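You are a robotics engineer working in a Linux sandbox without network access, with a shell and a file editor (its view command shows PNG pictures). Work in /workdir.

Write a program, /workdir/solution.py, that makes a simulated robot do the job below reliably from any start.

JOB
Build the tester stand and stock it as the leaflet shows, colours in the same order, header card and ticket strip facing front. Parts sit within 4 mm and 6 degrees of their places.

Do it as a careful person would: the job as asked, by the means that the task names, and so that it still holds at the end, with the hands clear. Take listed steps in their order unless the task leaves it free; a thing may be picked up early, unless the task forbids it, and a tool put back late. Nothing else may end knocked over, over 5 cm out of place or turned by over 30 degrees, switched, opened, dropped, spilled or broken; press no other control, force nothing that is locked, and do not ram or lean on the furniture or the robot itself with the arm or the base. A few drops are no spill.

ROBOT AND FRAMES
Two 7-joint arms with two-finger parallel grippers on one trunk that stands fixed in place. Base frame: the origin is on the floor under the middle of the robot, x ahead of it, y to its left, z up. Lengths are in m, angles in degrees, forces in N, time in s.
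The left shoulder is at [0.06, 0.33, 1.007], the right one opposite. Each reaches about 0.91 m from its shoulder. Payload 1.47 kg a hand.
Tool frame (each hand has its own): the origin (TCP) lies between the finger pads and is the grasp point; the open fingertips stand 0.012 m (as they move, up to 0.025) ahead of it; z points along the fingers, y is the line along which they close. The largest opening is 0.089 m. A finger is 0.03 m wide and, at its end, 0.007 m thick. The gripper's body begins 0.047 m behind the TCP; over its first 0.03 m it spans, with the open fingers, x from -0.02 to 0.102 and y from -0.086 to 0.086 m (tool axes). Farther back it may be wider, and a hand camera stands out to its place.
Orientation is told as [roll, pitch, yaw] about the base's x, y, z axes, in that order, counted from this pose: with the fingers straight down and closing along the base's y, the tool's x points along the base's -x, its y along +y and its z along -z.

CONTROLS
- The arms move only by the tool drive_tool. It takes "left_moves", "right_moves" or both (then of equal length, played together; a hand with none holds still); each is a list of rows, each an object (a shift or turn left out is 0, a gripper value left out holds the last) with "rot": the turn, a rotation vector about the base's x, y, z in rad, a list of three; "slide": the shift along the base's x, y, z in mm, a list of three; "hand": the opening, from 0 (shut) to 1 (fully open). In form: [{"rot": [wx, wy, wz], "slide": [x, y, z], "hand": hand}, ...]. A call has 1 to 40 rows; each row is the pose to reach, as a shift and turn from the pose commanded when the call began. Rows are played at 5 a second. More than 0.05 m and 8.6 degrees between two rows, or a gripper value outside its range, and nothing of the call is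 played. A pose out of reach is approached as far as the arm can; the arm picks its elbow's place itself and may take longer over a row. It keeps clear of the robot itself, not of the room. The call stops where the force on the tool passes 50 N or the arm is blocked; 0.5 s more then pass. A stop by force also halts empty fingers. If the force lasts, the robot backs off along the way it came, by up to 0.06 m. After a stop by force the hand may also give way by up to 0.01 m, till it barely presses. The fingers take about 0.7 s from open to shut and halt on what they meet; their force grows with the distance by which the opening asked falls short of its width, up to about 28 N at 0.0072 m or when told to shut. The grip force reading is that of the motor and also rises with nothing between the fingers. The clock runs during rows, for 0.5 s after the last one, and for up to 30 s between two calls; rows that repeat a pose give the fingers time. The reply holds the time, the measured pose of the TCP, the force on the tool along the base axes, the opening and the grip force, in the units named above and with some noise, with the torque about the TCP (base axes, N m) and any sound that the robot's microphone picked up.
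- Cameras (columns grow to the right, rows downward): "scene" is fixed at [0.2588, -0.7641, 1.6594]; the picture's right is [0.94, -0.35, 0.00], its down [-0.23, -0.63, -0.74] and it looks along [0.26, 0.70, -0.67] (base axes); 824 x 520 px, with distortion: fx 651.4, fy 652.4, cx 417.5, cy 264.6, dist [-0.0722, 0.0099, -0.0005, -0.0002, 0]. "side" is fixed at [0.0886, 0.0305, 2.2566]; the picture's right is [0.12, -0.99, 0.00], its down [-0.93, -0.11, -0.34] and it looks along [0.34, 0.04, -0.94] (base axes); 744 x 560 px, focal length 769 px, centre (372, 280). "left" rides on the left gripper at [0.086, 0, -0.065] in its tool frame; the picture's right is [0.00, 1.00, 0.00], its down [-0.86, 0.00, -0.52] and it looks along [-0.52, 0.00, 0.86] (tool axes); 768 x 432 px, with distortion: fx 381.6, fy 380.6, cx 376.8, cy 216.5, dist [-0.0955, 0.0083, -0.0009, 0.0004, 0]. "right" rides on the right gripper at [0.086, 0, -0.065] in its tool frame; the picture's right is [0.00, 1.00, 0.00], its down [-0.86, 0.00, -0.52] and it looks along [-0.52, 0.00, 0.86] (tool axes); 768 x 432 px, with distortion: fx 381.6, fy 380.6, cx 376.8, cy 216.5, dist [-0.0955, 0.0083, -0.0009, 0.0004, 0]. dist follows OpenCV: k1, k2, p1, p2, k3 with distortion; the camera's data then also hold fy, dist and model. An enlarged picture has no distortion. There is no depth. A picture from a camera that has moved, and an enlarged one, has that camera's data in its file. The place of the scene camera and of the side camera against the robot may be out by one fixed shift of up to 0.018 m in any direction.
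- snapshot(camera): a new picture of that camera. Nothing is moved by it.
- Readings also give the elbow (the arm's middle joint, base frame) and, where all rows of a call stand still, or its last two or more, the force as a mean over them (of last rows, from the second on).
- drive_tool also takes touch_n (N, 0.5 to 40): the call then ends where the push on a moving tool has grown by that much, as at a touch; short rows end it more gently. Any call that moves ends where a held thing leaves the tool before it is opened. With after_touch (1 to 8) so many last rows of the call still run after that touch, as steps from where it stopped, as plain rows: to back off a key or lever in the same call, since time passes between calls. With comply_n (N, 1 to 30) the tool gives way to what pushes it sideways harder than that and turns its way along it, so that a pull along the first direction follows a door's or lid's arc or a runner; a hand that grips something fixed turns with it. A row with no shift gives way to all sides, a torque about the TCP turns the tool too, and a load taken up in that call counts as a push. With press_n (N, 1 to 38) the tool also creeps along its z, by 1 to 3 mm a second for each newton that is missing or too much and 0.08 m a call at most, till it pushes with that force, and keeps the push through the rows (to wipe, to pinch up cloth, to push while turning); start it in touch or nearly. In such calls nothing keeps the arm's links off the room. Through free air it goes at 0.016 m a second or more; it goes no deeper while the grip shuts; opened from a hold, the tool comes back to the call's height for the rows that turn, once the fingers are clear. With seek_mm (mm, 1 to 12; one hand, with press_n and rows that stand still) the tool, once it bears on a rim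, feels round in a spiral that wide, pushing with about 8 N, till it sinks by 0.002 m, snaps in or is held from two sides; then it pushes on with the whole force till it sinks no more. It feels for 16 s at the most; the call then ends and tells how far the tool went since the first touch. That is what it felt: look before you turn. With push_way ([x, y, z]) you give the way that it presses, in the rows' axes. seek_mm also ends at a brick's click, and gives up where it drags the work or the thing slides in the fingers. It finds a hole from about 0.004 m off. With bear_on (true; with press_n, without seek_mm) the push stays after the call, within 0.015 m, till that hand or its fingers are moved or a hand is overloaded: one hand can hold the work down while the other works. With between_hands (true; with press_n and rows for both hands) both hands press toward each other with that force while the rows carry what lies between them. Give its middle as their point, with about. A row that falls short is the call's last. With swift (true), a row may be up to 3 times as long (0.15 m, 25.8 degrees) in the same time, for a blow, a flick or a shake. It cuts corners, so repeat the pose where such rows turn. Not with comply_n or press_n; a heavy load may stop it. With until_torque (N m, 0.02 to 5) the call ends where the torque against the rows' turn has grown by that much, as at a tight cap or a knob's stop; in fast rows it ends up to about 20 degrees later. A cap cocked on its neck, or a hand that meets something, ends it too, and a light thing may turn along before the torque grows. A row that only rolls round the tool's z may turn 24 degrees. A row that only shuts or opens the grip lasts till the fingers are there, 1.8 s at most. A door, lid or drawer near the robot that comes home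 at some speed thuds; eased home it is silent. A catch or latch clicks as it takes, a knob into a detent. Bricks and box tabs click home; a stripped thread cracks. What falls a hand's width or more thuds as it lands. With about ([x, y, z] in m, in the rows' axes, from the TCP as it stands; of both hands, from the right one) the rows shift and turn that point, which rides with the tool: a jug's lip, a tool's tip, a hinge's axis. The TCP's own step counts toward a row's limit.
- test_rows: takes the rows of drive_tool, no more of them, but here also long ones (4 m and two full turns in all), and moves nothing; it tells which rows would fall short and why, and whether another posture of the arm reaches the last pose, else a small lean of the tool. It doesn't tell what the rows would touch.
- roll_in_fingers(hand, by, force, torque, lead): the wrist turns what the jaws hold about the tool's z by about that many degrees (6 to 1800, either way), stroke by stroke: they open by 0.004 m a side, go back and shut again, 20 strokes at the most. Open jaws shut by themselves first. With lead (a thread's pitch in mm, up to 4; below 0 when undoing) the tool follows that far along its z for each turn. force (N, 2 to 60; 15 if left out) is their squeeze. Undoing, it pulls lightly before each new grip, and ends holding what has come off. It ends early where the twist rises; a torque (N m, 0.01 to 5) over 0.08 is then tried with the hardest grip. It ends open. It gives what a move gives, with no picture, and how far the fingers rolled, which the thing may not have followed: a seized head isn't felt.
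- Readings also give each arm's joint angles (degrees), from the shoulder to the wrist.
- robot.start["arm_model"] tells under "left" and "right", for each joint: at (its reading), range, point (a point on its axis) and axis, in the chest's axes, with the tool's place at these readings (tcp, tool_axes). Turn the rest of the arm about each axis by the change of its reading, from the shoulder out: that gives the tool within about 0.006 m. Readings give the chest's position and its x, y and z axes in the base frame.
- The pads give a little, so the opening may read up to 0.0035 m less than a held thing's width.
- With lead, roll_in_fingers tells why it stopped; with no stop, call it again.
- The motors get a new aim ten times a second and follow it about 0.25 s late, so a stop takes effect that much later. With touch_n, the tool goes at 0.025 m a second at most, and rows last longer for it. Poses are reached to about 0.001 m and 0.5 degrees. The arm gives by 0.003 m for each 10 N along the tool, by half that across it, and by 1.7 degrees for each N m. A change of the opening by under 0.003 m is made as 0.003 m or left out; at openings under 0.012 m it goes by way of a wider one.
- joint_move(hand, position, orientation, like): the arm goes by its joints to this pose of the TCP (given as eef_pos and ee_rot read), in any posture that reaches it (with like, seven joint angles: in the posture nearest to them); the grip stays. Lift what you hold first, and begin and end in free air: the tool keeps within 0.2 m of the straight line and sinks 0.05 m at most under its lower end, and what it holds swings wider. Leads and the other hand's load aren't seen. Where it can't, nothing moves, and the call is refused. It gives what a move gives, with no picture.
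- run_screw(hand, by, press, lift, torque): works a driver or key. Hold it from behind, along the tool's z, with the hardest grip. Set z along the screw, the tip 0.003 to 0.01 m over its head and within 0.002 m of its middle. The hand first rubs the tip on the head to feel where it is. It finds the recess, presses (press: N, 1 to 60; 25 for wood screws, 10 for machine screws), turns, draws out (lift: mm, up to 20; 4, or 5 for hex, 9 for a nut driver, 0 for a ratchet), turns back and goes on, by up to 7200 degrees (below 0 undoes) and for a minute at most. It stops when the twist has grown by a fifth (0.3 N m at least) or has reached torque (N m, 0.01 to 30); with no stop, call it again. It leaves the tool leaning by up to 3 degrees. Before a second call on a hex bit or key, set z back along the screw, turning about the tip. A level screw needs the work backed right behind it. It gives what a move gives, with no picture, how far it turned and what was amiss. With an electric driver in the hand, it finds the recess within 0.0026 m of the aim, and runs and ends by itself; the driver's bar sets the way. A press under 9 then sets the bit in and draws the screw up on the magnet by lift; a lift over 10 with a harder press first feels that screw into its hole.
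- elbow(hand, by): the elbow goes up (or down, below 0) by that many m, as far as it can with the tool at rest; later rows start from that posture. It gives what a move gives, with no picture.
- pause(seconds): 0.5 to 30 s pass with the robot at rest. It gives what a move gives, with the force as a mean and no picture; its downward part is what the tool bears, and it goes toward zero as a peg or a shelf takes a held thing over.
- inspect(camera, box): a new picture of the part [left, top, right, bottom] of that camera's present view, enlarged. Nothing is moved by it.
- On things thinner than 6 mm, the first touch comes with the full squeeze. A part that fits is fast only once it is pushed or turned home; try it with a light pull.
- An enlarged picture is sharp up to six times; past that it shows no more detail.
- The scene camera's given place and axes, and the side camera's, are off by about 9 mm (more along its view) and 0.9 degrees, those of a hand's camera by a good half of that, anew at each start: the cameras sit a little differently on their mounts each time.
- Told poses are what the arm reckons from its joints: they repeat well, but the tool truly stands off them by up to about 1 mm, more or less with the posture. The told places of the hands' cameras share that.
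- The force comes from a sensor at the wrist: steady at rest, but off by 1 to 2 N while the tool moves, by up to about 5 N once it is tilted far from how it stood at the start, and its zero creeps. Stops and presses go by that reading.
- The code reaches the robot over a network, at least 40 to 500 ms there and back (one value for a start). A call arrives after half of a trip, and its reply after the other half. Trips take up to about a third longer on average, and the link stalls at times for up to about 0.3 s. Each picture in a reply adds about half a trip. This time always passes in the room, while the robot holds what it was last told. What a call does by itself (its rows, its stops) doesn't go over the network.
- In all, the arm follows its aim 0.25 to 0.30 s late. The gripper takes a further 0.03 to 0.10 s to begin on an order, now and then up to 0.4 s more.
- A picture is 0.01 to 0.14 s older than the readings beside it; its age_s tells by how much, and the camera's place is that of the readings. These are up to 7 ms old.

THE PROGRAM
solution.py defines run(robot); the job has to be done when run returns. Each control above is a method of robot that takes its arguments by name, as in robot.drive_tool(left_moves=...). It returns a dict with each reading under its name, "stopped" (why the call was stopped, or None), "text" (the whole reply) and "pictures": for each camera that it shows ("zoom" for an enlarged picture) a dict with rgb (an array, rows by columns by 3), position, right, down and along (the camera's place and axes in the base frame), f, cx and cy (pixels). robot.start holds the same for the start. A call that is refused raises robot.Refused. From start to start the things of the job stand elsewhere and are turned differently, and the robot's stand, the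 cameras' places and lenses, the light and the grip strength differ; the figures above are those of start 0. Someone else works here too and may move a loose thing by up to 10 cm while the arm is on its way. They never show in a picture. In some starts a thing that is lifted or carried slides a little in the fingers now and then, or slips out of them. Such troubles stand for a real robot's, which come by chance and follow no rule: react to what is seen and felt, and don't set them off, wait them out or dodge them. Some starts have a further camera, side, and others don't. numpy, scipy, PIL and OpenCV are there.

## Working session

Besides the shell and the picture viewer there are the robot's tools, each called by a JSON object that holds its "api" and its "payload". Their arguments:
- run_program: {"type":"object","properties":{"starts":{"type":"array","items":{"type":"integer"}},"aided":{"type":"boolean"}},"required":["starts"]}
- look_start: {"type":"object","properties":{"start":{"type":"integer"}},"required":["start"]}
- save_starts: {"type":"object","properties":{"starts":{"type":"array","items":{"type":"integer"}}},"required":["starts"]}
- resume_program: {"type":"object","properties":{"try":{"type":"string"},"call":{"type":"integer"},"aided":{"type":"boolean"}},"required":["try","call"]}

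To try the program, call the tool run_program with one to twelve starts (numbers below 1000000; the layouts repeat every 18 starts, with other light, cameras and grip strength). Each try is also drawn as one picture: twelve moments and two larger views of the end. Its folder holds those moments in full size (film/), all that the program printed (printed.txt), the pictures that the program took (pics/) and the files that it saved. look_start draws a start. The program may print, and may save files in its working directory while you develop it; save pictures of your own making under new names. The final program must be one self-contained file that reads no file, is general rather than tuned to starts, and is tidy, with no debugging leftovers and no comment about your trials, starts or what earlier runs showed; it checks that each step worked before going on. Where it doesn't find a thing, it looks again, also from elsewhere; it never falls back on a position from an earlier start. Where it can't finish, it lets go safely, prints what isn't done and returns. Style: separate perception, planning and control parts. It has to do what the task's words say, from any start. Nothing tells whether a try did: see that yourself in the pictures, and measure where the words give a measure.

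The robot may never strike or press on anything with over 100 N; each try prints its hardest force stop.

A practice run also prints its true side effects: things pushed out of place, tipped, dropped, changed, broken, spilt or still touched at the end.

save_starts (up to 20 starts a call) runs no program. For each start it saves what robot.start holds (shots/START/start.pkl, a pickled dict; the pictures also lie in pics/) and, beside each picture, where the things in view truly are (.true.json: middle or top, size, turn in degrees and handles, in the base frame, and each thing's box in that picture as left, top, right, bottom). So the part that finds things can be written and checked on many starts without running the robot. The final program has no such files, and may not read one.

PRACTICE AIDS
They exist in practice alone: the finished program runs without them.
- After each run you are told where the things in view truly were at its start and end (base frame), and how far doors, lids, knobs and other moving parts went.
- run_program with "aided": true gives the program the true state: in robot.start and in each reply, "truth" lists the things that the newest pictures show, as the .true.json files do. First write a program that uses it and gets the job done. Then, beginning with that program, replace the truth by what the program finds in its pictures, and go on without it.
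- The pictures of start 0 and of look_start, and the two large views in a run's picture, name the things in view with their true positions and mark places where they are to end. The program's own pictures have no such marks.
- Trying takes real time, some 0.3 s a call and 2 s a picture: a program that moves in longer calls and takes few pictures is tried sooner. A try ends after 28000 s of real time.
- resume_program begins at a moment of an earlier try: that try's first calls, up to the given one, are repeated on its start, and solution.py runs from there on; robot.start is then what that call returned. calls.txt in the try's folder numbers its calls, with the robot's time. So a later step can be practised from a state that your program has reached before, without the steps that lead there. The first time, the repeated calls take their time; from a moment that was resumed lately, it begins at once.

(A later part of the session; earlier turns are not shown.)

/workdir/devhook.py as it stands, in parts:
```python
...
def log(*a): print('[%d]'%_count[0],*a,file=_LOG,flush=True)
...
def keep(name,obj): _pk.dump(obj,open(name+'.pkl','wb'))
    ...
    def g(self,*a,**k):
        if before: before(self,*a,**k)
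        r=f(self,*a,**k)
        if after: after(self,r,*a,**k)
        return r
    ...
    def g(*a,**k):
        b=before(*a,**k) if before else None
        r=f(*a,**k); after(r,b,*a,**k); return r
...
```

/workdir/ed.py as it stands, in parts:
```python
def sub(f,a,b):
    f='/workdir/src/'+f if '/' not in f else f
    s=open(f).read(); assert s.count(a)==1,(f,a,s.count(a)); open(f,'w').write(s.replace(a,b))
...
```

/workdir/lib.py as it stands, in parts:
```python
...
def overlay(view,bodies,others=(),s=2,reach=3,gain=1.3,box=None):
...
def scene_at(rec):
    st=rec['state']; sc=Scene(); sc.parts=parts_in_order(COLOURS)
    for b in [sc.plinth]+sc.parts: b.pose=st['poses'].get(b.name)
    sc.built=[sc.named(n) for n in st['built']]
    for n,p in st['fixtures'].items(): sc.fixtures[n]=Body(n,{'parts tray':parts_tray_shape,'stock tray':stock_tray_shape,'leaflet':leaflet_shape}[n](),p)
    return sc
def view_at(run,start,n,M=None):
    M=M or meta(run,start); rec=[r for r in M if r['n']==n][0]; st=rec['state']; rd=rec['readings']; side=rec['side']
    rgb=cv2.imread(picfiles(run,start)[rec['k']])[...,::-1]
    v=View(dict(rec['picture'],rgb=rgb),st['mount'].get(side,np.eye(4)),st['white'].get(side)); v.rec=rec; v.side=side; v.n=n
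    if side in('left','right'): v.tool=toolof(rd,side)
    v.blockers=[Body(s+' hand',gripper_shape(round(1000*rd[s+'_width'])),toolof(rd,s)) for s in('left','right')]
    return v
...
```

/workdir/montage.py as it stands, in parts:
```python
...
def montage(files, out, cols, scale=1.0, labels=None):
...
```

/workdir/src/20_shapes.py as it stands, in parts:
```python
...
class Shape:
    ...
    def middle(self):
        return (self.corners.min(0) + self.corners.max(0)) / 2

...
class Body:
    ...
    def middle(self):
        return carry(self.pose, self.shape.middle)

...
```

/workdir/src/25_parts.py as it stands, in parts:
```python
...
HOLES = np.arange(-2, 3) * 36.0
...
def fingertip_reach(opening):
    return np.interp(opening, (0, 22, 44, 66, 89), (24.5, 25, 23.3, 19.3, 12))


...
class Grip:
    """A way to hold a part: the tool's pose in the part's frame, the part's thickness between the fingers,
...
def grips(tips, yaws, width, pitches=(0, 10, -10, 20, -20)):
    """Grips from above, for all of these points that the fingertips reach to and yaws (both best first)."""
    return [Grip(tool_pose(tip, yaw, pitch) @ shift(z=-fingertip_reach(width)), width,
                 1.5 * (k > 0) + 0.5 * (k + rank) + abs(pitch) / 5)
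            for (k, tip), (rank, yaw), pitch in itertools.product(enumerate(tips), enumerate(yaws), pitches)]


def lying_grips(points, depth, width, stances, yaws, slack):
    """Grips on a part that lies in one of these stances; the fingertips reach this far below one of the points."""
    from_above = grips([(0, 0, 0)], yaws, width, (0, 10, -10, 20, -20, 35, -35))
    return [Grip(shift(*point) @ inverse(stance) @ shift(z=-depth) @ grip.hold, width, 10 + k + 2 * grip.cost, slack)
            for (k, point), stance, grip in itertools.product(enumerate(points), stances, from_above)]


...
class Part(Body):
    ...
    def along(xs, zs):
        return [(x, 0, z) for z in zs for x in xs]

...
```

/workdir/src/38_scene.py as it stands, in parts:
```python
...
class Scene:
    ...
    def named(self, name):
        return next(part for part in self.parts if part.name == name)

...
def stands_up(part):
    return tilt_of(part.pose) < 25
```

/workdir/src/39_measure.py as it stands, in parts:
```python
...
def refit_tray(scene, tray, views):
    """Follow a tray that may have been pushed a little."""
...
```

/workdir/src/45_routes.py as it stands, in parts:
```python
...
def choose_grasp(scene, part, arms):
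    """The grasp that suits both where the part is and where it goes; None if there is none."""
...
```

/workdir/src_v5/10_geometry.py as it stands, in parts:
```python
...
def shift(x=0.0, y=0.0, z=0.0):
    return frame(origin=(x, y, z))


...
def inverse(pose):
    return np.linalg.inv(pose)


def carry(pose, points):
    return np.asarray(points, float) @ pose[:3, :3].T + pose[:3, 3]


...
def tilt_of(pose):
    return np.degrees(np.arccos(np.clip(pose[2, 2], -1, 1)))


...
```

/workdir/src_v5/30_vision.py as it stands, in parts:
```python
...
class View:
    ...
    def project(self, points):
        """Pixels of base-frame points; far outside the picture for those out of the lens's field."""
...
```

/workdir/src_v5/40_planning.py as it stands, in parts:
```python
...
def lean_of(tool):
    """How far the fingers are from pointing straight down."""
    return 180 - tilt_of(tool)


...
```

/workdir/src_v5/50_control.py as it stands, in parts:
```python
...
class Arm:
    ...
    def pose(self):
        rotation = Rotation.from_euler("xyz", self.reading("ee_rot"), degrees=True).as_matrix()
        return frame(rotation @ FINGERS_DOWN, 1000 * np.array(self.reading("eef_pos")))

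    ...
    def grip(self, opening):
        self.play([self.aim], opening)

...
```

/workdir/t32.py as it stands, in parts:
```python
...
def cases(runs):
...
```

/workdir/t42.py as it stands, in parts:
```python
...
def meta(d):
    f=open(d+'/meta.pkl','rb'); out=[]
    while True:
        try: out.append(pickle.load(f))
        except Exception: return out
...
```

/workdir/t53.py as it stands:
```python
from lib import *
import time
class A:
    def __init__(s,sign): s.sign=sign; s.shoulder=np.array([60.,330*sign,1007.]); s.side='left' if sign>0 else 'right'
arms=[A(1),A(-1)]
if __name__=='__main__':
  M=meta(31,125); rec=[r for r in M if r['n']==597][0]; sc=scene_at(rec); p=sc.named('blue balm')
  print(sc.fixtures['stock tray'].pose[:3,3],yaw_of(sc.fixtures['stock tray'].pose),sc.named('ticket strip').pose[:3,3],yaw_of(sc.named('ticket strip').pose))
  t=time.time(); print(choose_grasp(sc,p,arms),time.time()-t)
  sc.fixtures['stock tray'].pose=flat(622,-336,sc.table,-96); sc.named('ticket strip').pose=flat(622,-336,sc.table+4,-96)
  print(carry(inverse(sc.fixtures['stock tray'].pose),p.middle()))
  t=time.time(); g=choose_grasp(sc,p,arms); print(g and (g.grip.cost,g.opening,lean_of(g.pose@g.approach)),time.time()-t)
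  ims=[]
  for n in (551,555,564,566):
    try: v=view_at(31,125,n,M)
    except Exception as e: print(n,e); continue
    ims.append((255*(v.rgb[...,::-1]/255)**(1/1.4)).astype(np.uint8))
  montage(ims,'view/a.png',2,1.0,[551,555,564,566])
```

```bash
cd /workdir && for s in 0 1 3 8; do echo "== $s"; grep 'DROPPED\|NUDGE\|drawn\|RESCUED\|GAVE\|TROUBLE.*\(not\|met\|miss\|slip\|stopp\|short\)' runs/032_start$s/log.txt | cut -c1-110 | awk '{k=$0; sub(/^\[[0-9]+\] */,"",k); if(k!=p)print; p=k}' | grep -v "attempts in a row" | awk '{ if ($0 ~ /NUDGE.*None/) { if (!seen) print; seen=1 } else { seen=0; print } }'; done
```

```text
== 0
[47] DROPPED purple balm 21.88764017157247 17 -35
[56]   NUDGE purple balm [ 606. -107.  754.] ('right', array([ -0., -90.,   0.]))
[62]   drawn purple balm [ -0.1 -90.    0. ] [-0.1, 0.0, -0.2]
[71]   NUDGE purple balm [ 605. -146.  754.] ('right', array([  0., -36.,  -0.]))
[77]   drawn purple balm [  0.4 -36.   -0. ] [-0.1, -0.5, -0.3]
[86]   NUDGE purple balm [ 605. -171.  754.] ('right', array([  0., -12.,   0.]))
[92]   drawn purple balm [  0. -12.   0.] [0.2, -0.4, -0.5]
[101]   NUDGE purple balm [ 605. -181.  754.] ('right', array([  0., -12.,   0.]))
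[107]   drawn purple balm [  0.1 -12.    0. ] [0.1, -0.2, -0.6]
[116]   NUDGE purple balm [ 606. -190.  754.] ('right', array([-24.,  -0.,   0.]))
[122]   drawn purple balm [-24.   -0.1   0. ] [0.2, -0.5, -0.6]
[154] RESCUED purple balm
[203] GAVE UP blue balm
[215] DROPPED green balm -4.741795342947086 -17 -35
[223]   NUDGE green balm [556. -77. 755.] None
[265] GAVE UP green balm
[277] DROPPED yellow balm 21.384602039791986 -17 -35
[287]   NUDGE yellow balm [ 552. -123.  765.] ('right', array([-11.,  -5.,   0.]))
[293]   drawn yellow balm [-10.8  -5.2   0. ] [0.4, 0.2, -0.1]
[301]   NUDGE yellow balm [ 554. -129.  764.] None
[336] GAVE UP yellow balm
[347] !! TROUBLE the left arm fell short
[347] GAVE UP purple bottle
== 1
[48] DROPPED purple balm 26.341590861999748 17 -35
[57]   NUDGE purple balm [ 596. -200.  754.] None
[99] GAVE UP purple balm
[112] DROPPED blue balm -20.216418519084662 17 -35
[133] RESCUED blue balm
[142] !! TROUBLE the right arm fell short
[142] GAVE UP green balm
[157] DROPPED yellow balm -20.680470417639288 17 -35
[166]   NUDGE yellow balm [ 584. -167.  762.] ('right', array([-1., 36., -0.]))
[173]   drawn yellow balm [-0.5 36.  -0. ] [-0.2, 0.3, -0.1]
[181]   NUDGE yellow balm [ 584. -162.  760.] ('right', array([-0., 36., -0.]))
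[188]   drawn yellow balm [-0.2 36.  -0. ] [0.0, 0.7, 0.1]
[196]   NUDGE yellow balm [ 583. -153.  760.] ('right', array([-1., 24., -0.]))
[203]   drawn yellow balm [-0.9 24.  -0. ] [0.0, 0.5, -0.2]
[212]   NUDGE yellow balm [ 583. -152.  759.] ('right', array([-1., 24., -0.]))
[219]   drawn yellow balm [-0.9 24.  -0. ] [-0.1, 0.6, -0.4]
[228]   NUDGE yellow balm [ 583. -151.  759.] ('right', array([-1., 24., -0.]))
[235]   drawn yellow balm [-0.7 24.  -0. ] [0.0, 0.4, -0.5]
[244]   NUDGE yellow balm [ 583. -149.  759.] ('right', array([-0., 24., -0.]))
[251]   drawn yellow balm [-0.5 24.  -0. ] [-0.2, 0.5, -0.3]
[260]   NUDGE yellow balm [ 583. -148.  759.] None
[260] GAVE UP yellow balm
[272] DROPPED purple bottle -14.870133174894328 -17 -35
[281]   NUDGE purple bottle [ 553. -160.  761.] None
[288]   NUDGE purple bottle [ 553. -160.  761.] ('right', array([ -2., -55.,   0.]))
[294]   drawn purple bottle [ -2.5 -54.9   0. ] [0.2, 0.6, 0.2]
[302]   NUDGE purple bottle [ 554. -197.  760.] None
[330] GAVE UP purple bottle
== 3
[48] DROPPED purple balm -2.977538597345763 -17 35
[57]   NUDGE purple balm [ 560. -261.  754.] None
[99] GAVE UP purple balm
[111] DROPPED blue balm -19.5627989191299 -17 35
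[120]   NUDGE blue balm [ 558. -199.  764.] ('right', array([ 3., 36., -0.]))
[127]   drawn blue balm [ 3.2 35.9 -0. ] [0.2, -0.8, 0.1]
[136]   NUDGE blue balm [ 558. -199.  763.] ('right', array([ 3., 36., -0.]))
[143]   drawn blue balm [ 3.2 35.9 -0. ] [0.5, -0.9, -0.1]
[152]   NUDGE blue balm [ 558. -199.  764.] ('right', array([ 3., 36., -0.]))
[159]   drawn blue balm [ 3.4 35.8 -0. ] [0.6, -0.8, 0.2]
[168]   NUDGE blue balm [ 560. -205.  755.] None
[175]   NUDGE blue balm [ 560. -195.  754.] ('right', array([-0., 55.,  0.]))
[181]   drawn blue balm [-0. 55.  0.] [0.3, -0.9, 0.3]
[190]   NUDGE blue balm [ 559. -185.  754.] None
[197]   NUDGE blue balm [ 559. -185.  754.] ('right', array([ 1., 55.,  0.]))
[204]   drawn blue balm [ 1.1 55.   0. ] [-0.1, -1.1, 0.3]
[204] GAVE UP blue balm
[217] DROPPED green balm 7.176915592792554 17 35
[226]   NUDGE green balm [ 608. -270.  754.] None
[268] GAVE UP green balm
[280] DROPPED yellow balm 9.231724737888008 17 -35
[289]   NUDGE yellow balm [ 600. -189.  755.] ('right', array([ 2., 55., -0.]))
[296]   drawn yellow balm [ 1.5 55.  -0. ] [-0.3, -0.9, 0.4]
[305]   NUDGE yellow balm [ 598. -171.  754.] None
[340]   NUDGE yellow balm [ 598. -171.  754.] ('right', array([ 5., 36., -0.]))
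[347]   drawn yellow balm [ 5.2 35.6 -0. ] [-0.1, -0.9, 0.0]
[347] GAVE UP yellow balm
[360] DROPPED purple bottle -28.976642527550815 17 35
[369]   NUDGE purple bottle [ 590. -224.  767.] ('right', array([ 0., 55., -0.]))
[376]   drawn purple bottle [ 0.5 55.  -0. ] [0.3, -0.6, 0.6]
[384]   NUDGE purple bottle [ 590. -214.  767.] ('right', array([ 1., 55., -0.]))
[391]   drawn purple bottle [ 0.5 55.  -0. ] [-0.1, -0.9, 0.3]
[423] RESCUED purple bottle
== 8
[48] DROPPED purple balm 3.2316875225790724 17 -35
[57]   NUDGE purple balm [ 595. -165.  754.] None
[99] GAVE UP purple balm
[111] DROPPED blue balm -27.502483346607683 17 -35
[144] RESCUED blue balm
[158] DROPPED green balm 13.200594877053305 -17 -35
[167]   NUDGE green balm [ 554. -184.  754.] None
[209] GAVE UP green balm
[221] DROPPED yellow balm -3.8107278436185155 -17 -35
[423] GAVE UP yellow balm
[435] DROPPED purple bottle -5.685257456921377 -17 35
[468]   NUDGE purple bottle [ 552. -260.  761.] None
[567] GAVE UP purple bottle
```

```bash
cd /workdir && cat src/25_parts.py | sed -n '95,253p'; cat src/40_planning.py | head -50
```

```text
def tray_shape(half, front, back, inserts):
    """A tray with its rim and with inserts, each given as (low corner, high corner)."""
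    shape = Shape("dark")
    shape.box((-half, front, 0), (half, back, 4))
    for x in (-half, half - 3):
        shape.box((x, front, 0), (x + 3, back, TRAY_RIM))
    for y in (front, back - 3):
        shape.box((-half, y, 0), (half, y + 3, TRAY_RIM))
    for low, high in inserts:
        shape.box(low, high)
    return shape


def parts_tray_shape():
    """Its origin lies under the middle of the low shelf."""
    bearers = [((x - 5, -29, 0), (x + 5, 103, 20)) for x in (-53, 53)]
    blocks = [(x, 126) for x in (-102, -30, 30, 102)] + [(x, 163) for x in (-74, 74)]
    holders = [((x - 8, y - 9, 0), (x + 8, y + 9, 20)) for x, y in blocks]
    outline = 137, PARTS_TRAY_FRONT - 1.5, 185
    shape = tray_shape(*outline, bearers + holders)
    shape.prism(rectangle(*outline), TRAY_RIM * Z)
    return shape


def stock_tray_shape():
    """Its origin lies under the middle of the ticket strip."""
    holders = [((x - 7.5, -7.5, 0), (x + 7.5, 7.5, 14)) for x in (-40, 40)]
    shape = tray_shape(130, -34, 156, holders + [((-118, 40, 0), (118, 140, 18))])
    shape.prism(rectangle(118, 40, 140, 4), 14 * Z)
    return shape


def leaflet_shape():
    """Its origin lies at the middle of the row of dots."""
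    shape = Shape()
    shape.box((-370, -5, -60), (60, 10, 255), turn(X, -29))
    shape.colours.update(CUES)
    return shape


@lru_cache(maxsize=None)
def gripper_shape(opening):
    shape = Shape()
    tip = fingertip_reach(opening)
    half = opening / 2
    for sign in (-1, 1):
        side = turn(Z, 90 - 90 * sign)
        shape.box((-15.5, half, tip - 41), (15.5, half + PAD_THICKNESS, tip), side)
        shape.box((-8, half + PAD_THICKNESS, tip - 41), (8, half + 14, tip - 9), side)
        shape.box((-14, min(half + 2, 30), -50), (14, half + 19, tip - 41), side)
        shape.box((-8, half + 10, -90), (8, np.interp(opening, (0, 22, 44, 89), (53, 64, 73, 87)), tip - 54), side)
    shape.box((-26, -54, -160), (26, 54, -47))
    shape.box((-48, -48, -290), (48, 48, -160))
    shape.box((-58, -30, -120), (-26, 30, -78))
    shape.box((26, -15, -115), (75, 15, -80))
    shape.box((72, -22, -105), (112, 22, -56))
    return shape


def fingertip_reach(opening):
    return np.interp(opening, (0, 22, 44, 66, 89), (24.5, 25, 23.3, 19.3, 12))


@dataclass(frozen=True)
class Grip:
    """A way to hold a part: the tool's pose in the part's frame, the part's thickness between the fingers,
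    how much worse than the best way this is, and how far short the fingertips may stop on what it lies on."""

    hold: np.ndarray
    width: float
    cost: float
    slack: float = 0.0


def grips(tips, yaws, width, pitches=(0, 10, -10, 20, -20)):
    """Grips from above, for all of these points that the fingertips reach to and yaws (both best first)."""
    return [Grip(tool_pose(tip, yaw, pitch) @ shift(z=-fingertip_reach(width)), width,
                 1.5 * (k > 0) + 0.5 * (k + rank) + abs(pitch) / 5)
            for (k, tip), (rank, yaw), pitch in itertools.product(enumerate(tips), enumerate(yaws), pitches)]


def lying_grips(points, depth, width, stances, yaws, slack):
    """Grips on a part that lies in one of these stances; the fingertips reach this far below one of the points."""
    from_above = grips([(0, 0, 0)], yaws, width, (0, 10, -10, 20, -20, 35, -35))
    return [Grip(shift(*point) @ inverse(stance) @ shift(z=-depth) @ grip.hold, width, 10 + k + 2 * grip.cost, slack)
            for (k, point), stance, grip in itertools.product(enumerate(points), stances, from_above)]


@dataclass(eq=False)
class Part(Body):
    """A body that goes on the stand.

    seat: its pose in the plinth's frame; poise: its pose, from there, when it is let go;
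    entry: how far above that it meets its guides; anchors: (name, point in the plinth's frame) of the
    parts that guide it; turns: the yaws under which it stays the same; falls: the ways it can lie
    when it has fallen over, and rescues: the grips on it then; rests: the heights above the
    table that it may stand at; tips: whether it can come to lean in its guides; stood: its pose when it
    last stood upright; misses: how often it caught on its guides."""

    name: str
    shape: Shape
    seat: np.ndarray
    entry: float
    grips: list
    turns: tuple = (0,)
    anchors: tuple = ()
    falls: tuple = ()
    rescues: tuple = ()
    rests: tuple = (0, 4)
    poise: np.ndarray = None
    printed: bool = False
    tips: bool = False
    pose: np.ndarray = None
    stood: np.ndarray = None
    misses: int = 0


def parts_in_order(colours):
    """The leaflet's steps 2 to 6, with the stock's colours from left to right."""
    def on_sides(y, z):
        return ("left side", (-SIDE_X, y, z)), ("right side", (SIDE_X, y, z))

    def along(xs, zs):
        return [(x, 0, z) for z in zs for x in xs]

    ends, across, round_about = (0, 180), (90, 270), tuple(range(0, 360, 15))
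    on_face, on_flank = (turn(X, -90), turn(X, 90)), (turn(Y, 90), turn(Y, -90))
    parts = [Part("riser", block_shape(180, 34, 33, "wood", 22, 0.6), shift(0, 22, 12), 6,
                  grips(along((0, 40, -40), (16, 24)), ends, 34), ends)]
    side_grips = grips([(0, 14, 50)], across, 6) + grips([(0, -32, 22)], across, 6, (20, -20))
    side_rescues = (lying_grips([(0, -32, 25)], 4, 50, on_flank, across, 4)
                    + lying_grips([(0, 24, 62)], 4, 64, on_flank, ends, 4)
                    + lying_grips([(0, 48, 96)], 4, 16, on_flank, ends, 4))
    parts += [Part(name, side_shape(), shift(x, 6, 6), 12, side_grips, falls=on_flank, rescues=side_rescues)
              for name, x in (("right side", SIDE_X), ("left side", -SIDE_X))]
    parts += [Part(name, shelf_shape(hole), shift(0, y, z), 12, grips(along((0, 30, -30), (deep, 1)), ends, 42), ends,
                   on_sides(y, z + 12), rests=(0, 4, 20))
              for name, hole, y, z, deep in (("low shelf", 21.7, -26, 44, -5.5), ("high shelf", 28, 22, 78, -9))]
    stock = list(zip(colours, HOLES))[::-1]
    parts += [Part(colour + " bottle", bottle_shape(colour), shift(x, 22, 45), 39, grips([(0, 0, 69)], ends, 20),
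                   round_about, anchors=(("high shelf", (x, 22, 84)),), falls=on_face[:1],
                   rescues=lying_grips(along([0], (30, 18, 40)), 7, 26, on_flank[:1], ends, 5), rests=(0, 4, 6))
              for colour, x in stock]
    clear_of_neighbour, clear_of_shelf = shift(z=5), shift(0, 0.5, 5.5) @ turn(X, 9)
    parts += [Part(colour + " balm", balm_shape(colour), shift(x, -26, 18), 27, grips([(0, 0, 51)], [90], 19.5),
                   round_about, anchors=(("low shelf", (x, -26, 50)),), falls=on_face[:1],
                   rescues=lying_grips(along([0], (22, 12)), 6, 19.5, on_flank[:1], ends, 4), rests=(0, 4, 6),
                   poise=clear_of_neighbour)
              for colour, x in stock]
    parts += [Part("ticket strip", block_shape(120, 4, 32, "gold", 14, 0.4), shift(0, -60, 6), 6.8,
                   grips(along((0, 30, -30), [18]), ends, 4), falls=on_face[:1],
                   rescues=lying_grips(along((43, -43, 20, -20), [16]), 3, 32, on_face, ends, 4),
                   poise=clear_of_shelf, printed=True, tips=True),
              Part("header card", header_shape(), shift(0, 55.1, 86), 32, grips(along((0, 35, -35), [58]), ends, 4),
                   anchors=on_sides(55.1, 118), falls=on_face[:1],
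                   rescues=lying_grips(along((45, -45, 20, -20, 75, -75), [40]), 3, 80, on_face, ends, 4), printed=True)]
    return parts


# ======================================================================================
# Planning: reach, paths and grasps
# ======================================================================================

FINGERS_DOWN = np.diag([-1.0, 1.0, -1.0])
FULL_OPENING = 88.8
CAMERA_PLACE = np.array([86.0, 0.0, -65.0])
SIGHT_ANGLE = 25.0
EASY_STRETCH, FULL_STRETCH = 620.0, 641.0
FULL_WINDING = 164.0
MARGIN = 15.0
LIFT, STRAIGHT_IN = 26.0, 40.0
CRUISE = 105.0
PAD_MIDDLE = 16.0
MOST_LEAN = 50.0
STAND_OFF = shift(z=-75)


def tool_pose(place, yaw, pitch=0.0, roll=0.0):
    """Fingers down, turned by yaw; pitch swings the fingertips away from the camera's side."""
    return flat(*place, yaw) @ turn(Y, -pitch) @ turn(X, roll) @ frame(FINGERS_DOWN)


def lean_of(tool):
    """How far the fingers are from pointing straight down."""
    return 180 - tilt_of(tool)


def raised(tool, by):
    """The tool's pose moved up within the plane of its fingers."""
    closing = tool[:3, 1]
    return shift(*by * unit(Z - closing[2] * closing)) @ tool


def swing_and_yaw(pose):
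    """The tool's orientation as a yaw followed by a tilt (a rotation vector)."""
    up = -pose[:3, 2]
    swing = unit(np.cross(Z, up)) * np.arccos(np.clip(up[2], -1, 1))
    return swing, yaw_of(Rotation.from_rotvec(-swing).as_matrix() @ pose[:3, :3] @ FINGERS_DOWN)


def bearing(shoulder, place):
    return np.degrees(np.arctan2(place[1] - shoulder[1], place[0] - shoulder[0]))


def winding(shoulder, pose):
    """About the angle of the arm's last joint at this pose."""
    return wrap(swing_and_yaw(pose)[1] - bearing(shoulder, pose[:3, 3] - 247 * pose[:3, 2]) - 180)
```

```bash
cd /workdir && cat > t58.py <<'E'
from t53 import *
import re
run=int(sys.argv[1]); cases=[]
for f in sorted(glob.glob('runs/%03d_start*/log.txt'%run)):
    t=open(f).read()
    for m in re.finditer(r'\[(\d+)\] GAVE UP (.*)',t):
        cases.append((run,int(f.split('start')[1].split('/')[0]),int(m[1]),m[2]))
ims=[];labs=[];keep=[]
for run,st,n,name in cases:
    M=meta(run,st); sc=scene_at(([r for r in M if r['n']>n] or M[-1:])[0]); p=sc.named(name)
    if p.pose is None or stands_up(p): print(st,name,'skip'); continue
    ns=[r['n'] for r in M if r['n']<=n and 'k' in r][-3:]; V=[view_at(run,st,k,M) for k in ns]
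    tr=sc.fixtures['stock tray']; print(st,name,carry(inverse(tr.pose),p.middle()).round(1),'tilt %.0f'%tilt_of(p.pose)); keep.append((run,st,n,name))
    v=V[1]; im=overlay(v,[p],s=2,gain=1.4)
    c=2*np.clip(v.project(p.middle()[None])[0],(100,80),(668,352)).astype(int); ims.append(im[c[1]-160:c[1]+160,c[0]-190:c[0]+190]); labs.append('%d %s'%(st,name))
montage(ims,'view/a.png',4,1.0,labs); print(keep)
E
python3 t58.py 32
```

```text
0 blue balm skip
0 green balm [-52.6 -18.3  14.6] tilt 90
0 yellow balm [ -0.  -21.6  23.5] tilt 71
0 purple bottle [ 13.2 -54.5 146.2] tilt 35
1 purple balm [-18.9  24.7  14.3] tilt 91
1 green balm [ 14.1 -16.5 149.6] tilt 35
1 yellow balm [-70.8  12.5  19.5] tilt 101
1 purple bottle [-21.9 -18.   21.3] tilt 83
3 purple balm [ 36.1 -18.4  13.6] tilt 90
3 blue balm [-38.7 -18.8  13.8] tilt 90
3 green balm [47.6 30.1 13.2] tilt 92
3 yellow balm [-51.   19.8  13.6] tilt 90
8 purple balm [-38.3  18.3  15.5] tilt 91
8 green balm [-26.  -19.4  13.1] tilt 91
8 yellow balm skip
8 purple bottle [ 51.3 -18.5  21.5] tilt 100
[(32, 0, 265, 'green balm'), (32, 0, 336, 'yellow balm'), (32, 0, 347, 'purple bottle'), (32, 1, 99, 'purple balm'), (32, 1, 142, 'green balm'), (32, 1, 260, 'yellow balm'), (32, 1, 330, 'purple bottle'), (32, 3, 99, 'purple balm'), (32, 3, 204, 'blue balm'), (32, 3, 268, 'green balm'), (32, 3, 347, 'yellow balm'), (32, 8, 99, 'purple balm'), (32, 8, 209, 'green balm'), (32, 8, 567, 'purple bottle')]
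```

View /workdir/view/a.png

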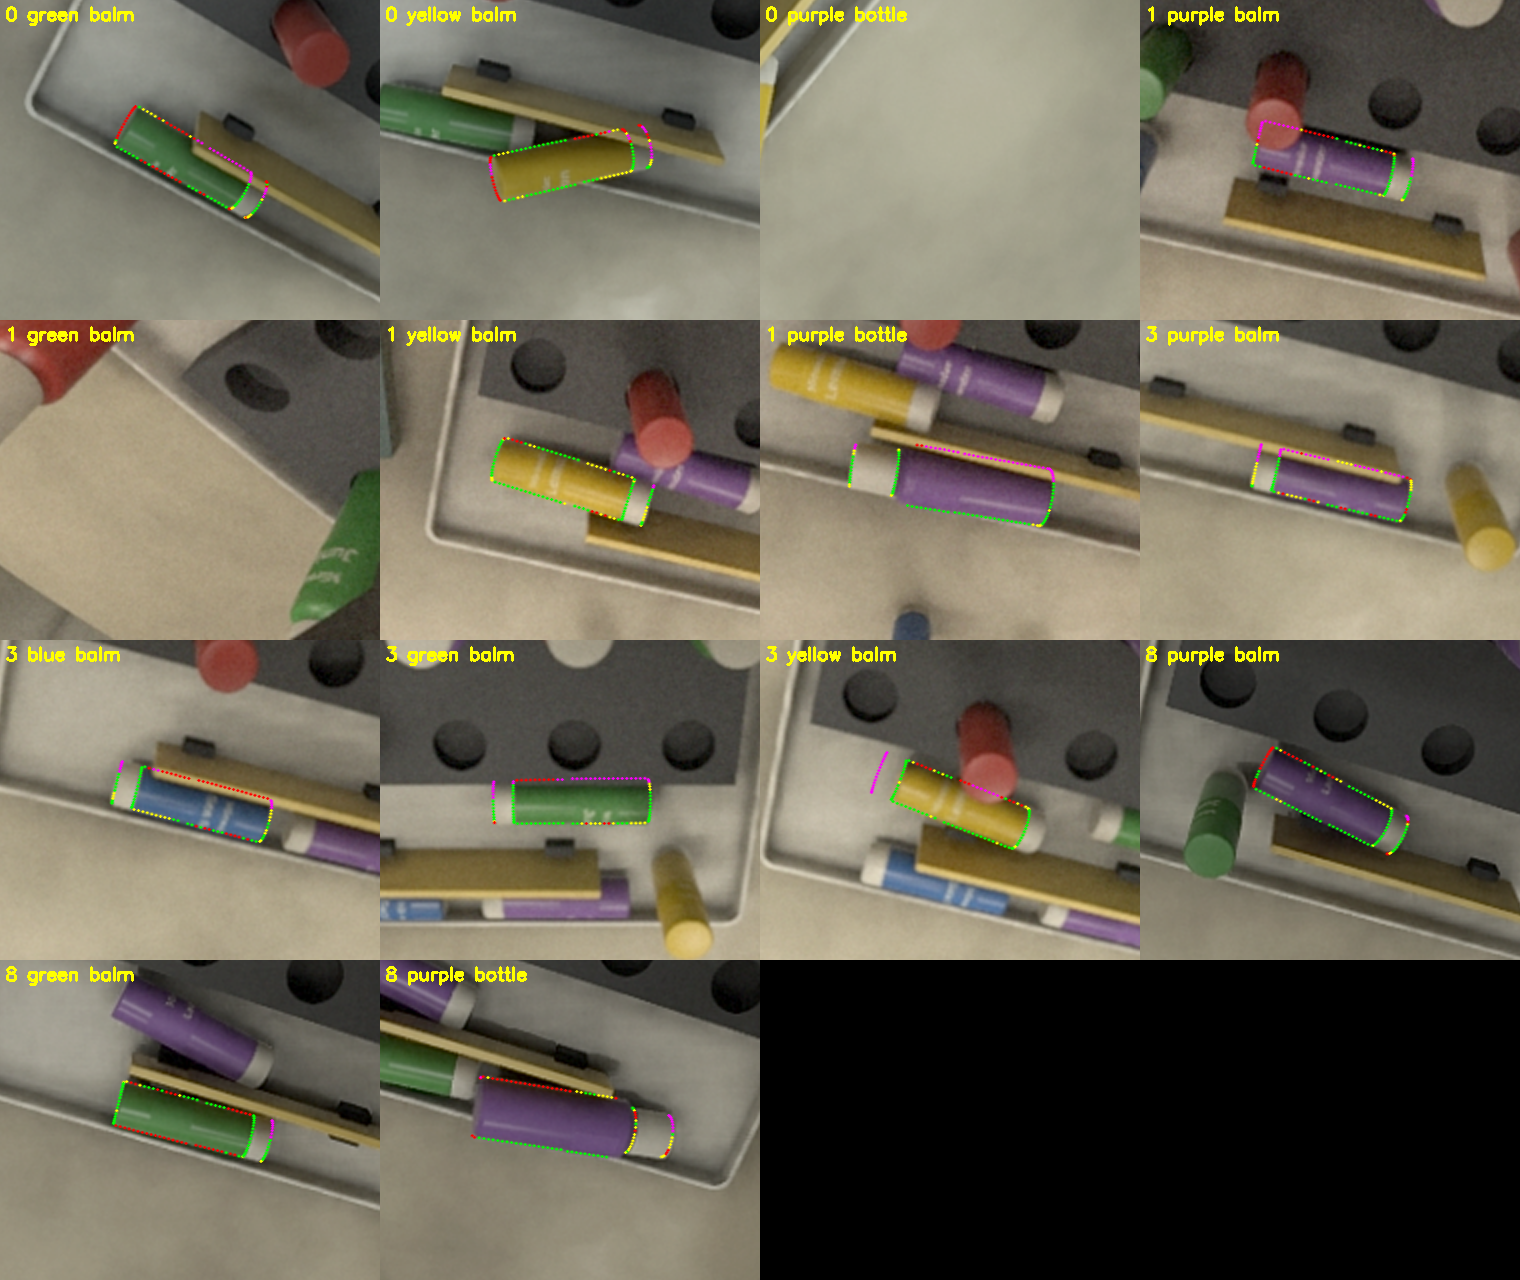

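```bash
cd /workdir && sed -n '1,94p' src/25_parts.py | grep -n "def bottle_shape" -A32; grep -n "def squared_up" -A14 src/*.py; grep -n "def seek_in_hand" -A22 src/*.py
```

```text
79:def bottle_shape(colour):
80-    shape = round_shape(colour, [(12.8, 0, 41, colour), (13.1, 41, 62, colour), (10, 67, 86, "white")])
81-    shape.circle(1.0 * Z, 12.9, -Z, colour)
82-    shape.band(10.2, 68.3, Z)
83-    shape.circle(86 * Z, 9.5, Z, "white")
84-    return shape
85-
86-
87-def balm_shape(colour):
88-    shape = round_shape(colour, [(10, 0, 8.5, "white"), (9.6, 8.5, 33, colour), (9.9, 33, 68, colour)])
89-    shape.circle(0 * Z, 9.65, -Z, "white")
90-    shape.band(9.7, 8.6, -Z)
91-    shape.circle(67.7 * Z, 9.7, Z, colour)
92-    return shape
93-
94-
src/39_measure.py:131:def squared_up(in_hand, hold, reach):
src/39_measure.py-132-    """A part's pose in the tool's frame, centred between the fingers and flat against them:
src/39_measure.py-133-    it can only have slid or swung in their plane. reach is where they press on it."""
src/39_measure.py-134-    slip = shift(z=-reach) @ in_hand @ hold @ shift(z=reach)
src/39_measure.py-135-    swing = np.degrees(np.arctan2(slip[0, 2], slip[2, 2]))
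src/39_measure.py-136-    return shift(slip[0, 3], 0, slip[2, 3] + reach) @ turn(Y, swing) @ shift(z=-reach) @ inverse(hold)
src/39_measure.py-137-
src/39_measure.py-138-
src/39_measure.py-139-def seek_in_hand(scene, part, views, pads):
src/39_measure.py-140-    """Find a part that may have slid or swung between the pads (the tool's pose at their middle).
src/39_measure.py-141-    The farther it would have moved, the better the pictures have to bear that out."""
src/39_measure.py-142-    slips = np.array(list(itertools.product(np.arange(-18, 19, 3), np.arange(-6, 22, 3), np.arange(-30, 31, 2))), float)
src/39_measure.py-143-    motions = turned(slips[:, 2:] * Y)
src/39_measure.py-144-    motions[:, [0, 2], 3] = slips[:, :2]
src/39_measure.py-145-    search = Search(views, scene.obstacles(part))
src/39_measure.py:139:def seek_in_hand(scene, part, views, pads):
src/39_measure.py-140-    """Find a part that may have slid or swung between the pads (the tool's pose at their middle).
src/39_measure.py-141-    The farther it would have moved, the better the pictures have to bear that out."""
src/39_measure.py-142-    slips = np.array(list(itertools.product(np.arange(-18, 19, 3), np.arange(-6, 22, 3), np.arange(-30, 31, 2))), float)
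src/39_measure.py-143-    motions = turned(slips[:, 2:] * Y)
src/39_measure.py-144-    motions[:, [0, 2], 3] = slips[:, :2]
src/39_measure.py-145-    search = Search(views, scene.obstacles(part))
src/39_measure.py-146-    sunk = [pads @ shift(z=by) @ inverse(pads) @ part.pose for by in (0, 5, 10)]
src/39_measure.py-147-
src/39_measure.py-148-    def settle(pose):
src/39_measure.py-149-        moved = part.at(pose)
src/39_measure.py-150-        freedoms = [Freedom([moved], (4, 0.3, 4), (0.25, 3, 0.2), anchor=pads)]
src/39_measure.py-151-        share = fit(views, [moved], freedoms, search.known, (5, 3, 1.5))[part.name]
src/39_measure.py-152-        slip = inverse(pads) @ moved.pose @ inverse(part.pose) @ pads
src/39_measure.py-153-        doubt = 0.006 * (abs(slip[0, 3]) + tilt_of(slip)) + 0.002 * abs(slip[2, 3])
src/39_measure.py-154-        return share + 0.5 * search.likeness(part.shape, moved.pose[None])[0] - doubt, moved.pose
src/39_measure.py-155-
src/39_measure.py-156-    poses = sunk + list(search.leaders(part.shape, pads @ motions @ inverse(pads) @ part.pose, 4, 5))
src/39_measure.py-157-    part.pose = max(map(settle, poses), key=lambda option: option[0])[1]
src/39_measure.py-158-
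src/39_measure.py-159-
src/39_measure.py-160-def refit_stand(scene, views, reaches, part=None, pads=None):
src/39_measure.py-161-    """Fit the stand and a part that is carried to it; pads is the tool's pose at their middle.
```

```bash
cd /workdir && rm -rf src_v6 && cp -r src src_v6 && python3 - <<'E'
from ed import *
sub('25_parts.py','''def lying_grips(points, depth, width, stances, yaws, slack):
    """Grips on a part that lies in one of these stances; the fingertips reach this far below one of the points."""
    from_above = grips([(0, 0, 0)], yaws, width, (0, 10, -10, 20, -20, 35, -35))
    return [Grip(shift(*point) @ inverse(stance) @ shift(z=-depth) @ grip.hold, width, 10 + k + 2 * grip.cost, slack)
''','''def lying_grips(points, depth, width, stances, yaws, slack, cost=10):
    """Grips on a part that lies in one of these stances; the fingertips reach this far below one of the points."""
    from_above = grips([(0, 0, 0)], yaws, width, (0, 10, -10, 20, -20, 35, -35)[:7 if cost == 10 else 3])
    return [Grip(shift(*point) @ inverse(stance) @ shift(z=-depth) @ grip.hold, width, cost + k + 2 * grip.cost, slack)
''')
sub('25_parts.py','''    stock = list(zip(colours, HOLES))[::-1]
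''','''    stock = list(zip(colours, HOLES))[::-1]
    bottle_rescues = (lying_grips(along([0], (30, 18, 40)), 7, 26, on_flank[:1], ends, 5)
                      + lying_grips(along([0], (6, -4)), 7, 26, on_flank[:1], ends, 5, 25)
                      + lying_grips(along([0], (84, 91)), 6, 20, on_flank[:1], ends, 4, 25))
    balm_rescues = (lying_grips(along([0], (22, 12)), 6, 19.5, on_flank[:1], ends, 4)
                    + lying_grips(along([0], (0, 45, 58, 70)), 6, 19.5, on_flank[:1], ends, 4, 25)
                    + lying_grips([(0, y, 34) for y in (0, 3, -3, 7, -7)], 0, 68, on_flank[:1], across, 5.5, 25))
''')
sub('25_parts.py','rescues=lying_grips(along([0], (30, 18, 40)), 7, 26, on_flank[:1], ends, 5), rests','rescues=bottle_rescues, rests')
sub('25_parts.py','''rescues=lying_grips(along([0], (22, 12)), 6, 19.5, on_flank[:1], ends, 4), rests=(0, 4, 6),
                   poise''','''rescues=balm_rescues, rests=(0, 4, 6), poise''')
E
cat > t59.py <<'E'
from t53 import *
cases=[(31,125,596,'blue balm'),(32, 0, 223, 'green balm'), (32, 0, 336, 'yellow balm'), (32,0,56,'purple balm'), (32, 1, 99, 'purple balm'), (32, 1, 166, 'yellow balm'), (32, 1, 281, 'purple bottle'),(32, 1, 330, 'purple bottle'), (32, 3, 99, 'purple balm'), (32, 3, 120, 'blue balm'),(32, 3, 204, 'blue balm'), (32, 3, 268, 'green balm'), (32, 3, 289, 'yellow balm'), (32,3,369,'purple bottle'),(32, 8, 99, 'purple balm'), (32, 8, 209, 'green balm'), (32, 8, 567, 'purple bottle')]
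import re
for f in sorted(glob.glob('runs/02[245]_start*/log.txt')):
    t=open(f).read()
    for m in re.finditer(r'\[(\d+)\] GAVE UP (.*)',t):
        if '[%s] !! TROUBLE no hand can get'%m[1] in t and m[2][-4:] in('balm','ttle'): cases.append((int(f[5:8]),int(f.split('start')[1].split('/')[0]),int(m[1]),m[2]))
for run,st,n,name in cases:
    M=meta(run,st); sc=scene_at(([r for r in M if r['n']>n] or M[-1:])[0]); p=sc.named(name)
    if run<32:
        ns=[r['n'] for r in M if r['n']<=n and 'k' in r][-3:]; V=[view_at(run,st,k,M) for k in ns]
        for tr in ('stock tray','parts tray'):
            if np.linalg.norm(sc.fixtures[tr].middle()-p.middle())<260: refit_tray(sc,sc.fixtures[tr],V)
    t=time.time(); g=choose_grasp(sc,p,arms); t1=time.time()-t
    print(run,st,name,carry(inverse(sc.fixtures['stock tray'].pose),p.middle()).round(),g and ('w%.0f cost %.0f open %.0f lean %.0f'%(g.grip.width,g.grip.cost,g.opening,lean_of(g.pose@g.approach)),carry(g.approach,fingertip_reach(g.grip.width)*Z).round()),'%.1f'%t1,flush=True)
E
python3 t59.py
```

```text
31 125 blue balm [-56. -19.  13.] ('w68 cost 26 open 82 lean 2', array([ 0.,  0., 34.])) 0.7
32 0 green balm [-53. -18.  14.] ('w68 cost 28 open 82 lean 0', array([ 0.,  7., 34.])) 0.8
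32 0 yellow balm [ -0. -22.  23.] ('w20 cost 28 open 34 lean 24', array([ 6.,  0., 70.])) 0.8
32 0 purple balm [-16.  30.  14.] ('w68 cost 25 open 82 lean 15', array([ 0.,  0., 34.])) 0.7
32 1 purple balm [-19.  25.  14.] ('w68 cost 27 open 82 lean 1', array([ 0., -3., 34.])) 1.1
32 1 yellow balm [-52.  13.  23.] ('w68 cost 26 open 82 lean 19', array([ 0.,  0., 34.])) 0.7
32 1 purple bottle [-59. -17.  21.] None 1.0
32 1 purple bottle [-22. -18.  21.] None 1.1
32 3 purple balm [ 36. -18.  14.] ('w68 cost 32 open 82 lean 10', array([ 0., -3., 34.])) 0.9
32 3 blue balm [-25. -20.  23.] ('w68 cost 27 open 82 lean 24', array([ 0., -3., 34.])) 0.8
32 3 blue balm [-39. -19.  14.] ('w68 cost 26 open 76 lean 0', array([ 0.,  0., 34.])) 0.9
32 3 green balm [48. 30. 13.] ('w68 cost 30 open 82 lean 5', array([ 0.,  0., 34.])) 1.0
32 3 yellow balm [-34.  22.  14.] ('w68 cost 25 open 82 lean 15', array([ 0.,  0., 34.])) 1.0
32 3 purple bottle [ 2. 12. 27.] None 1.1
32 8 purple balm [-38.  18.  15.] None 1.4
32 8 green balm [-26. -19.  13.] ('w68 cost 26 open 82 lean 1', array([ 0.,  3., 34.])) 0.6
32 8 purple bottle [ 51. -18.  21.] ('w26 cost 26 open 40 lean 31', array([ 7.,  0., -4.])) 0.9
24 0 blue bottle [-55. 242.  14.] ('w20 cost 25 open 34 lean 30', array([ 6.,  0., 84.])) 0.5
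24 0 green bottle [ 12. 276.  14.] ('w26 cost 10 open 40 lean 30', array([ 7.,  0., 30.])) 0.4
24 0 yellow bottle [-79. 192.  14.] ('w26 cost 16 open 34 lean 18', array([ 7.,  0., 40.])) 0.6
25 13 yellow bottle [-308.  -96.   12.] ('w26 cost 26 open 40 lean 15', array([ 7.,  0., -4.])) 1.1
25 13 red bottle [28. 72. 30.] ('w20 cost 25 open 34 lean 0', array([ 6.,  0., 84.])) 0.5
25 8 green balm [-54.  17.  14.] ('w20 cost 25 open 34 lean 0', array([ 6.,  0., -0.])) 0.6
```

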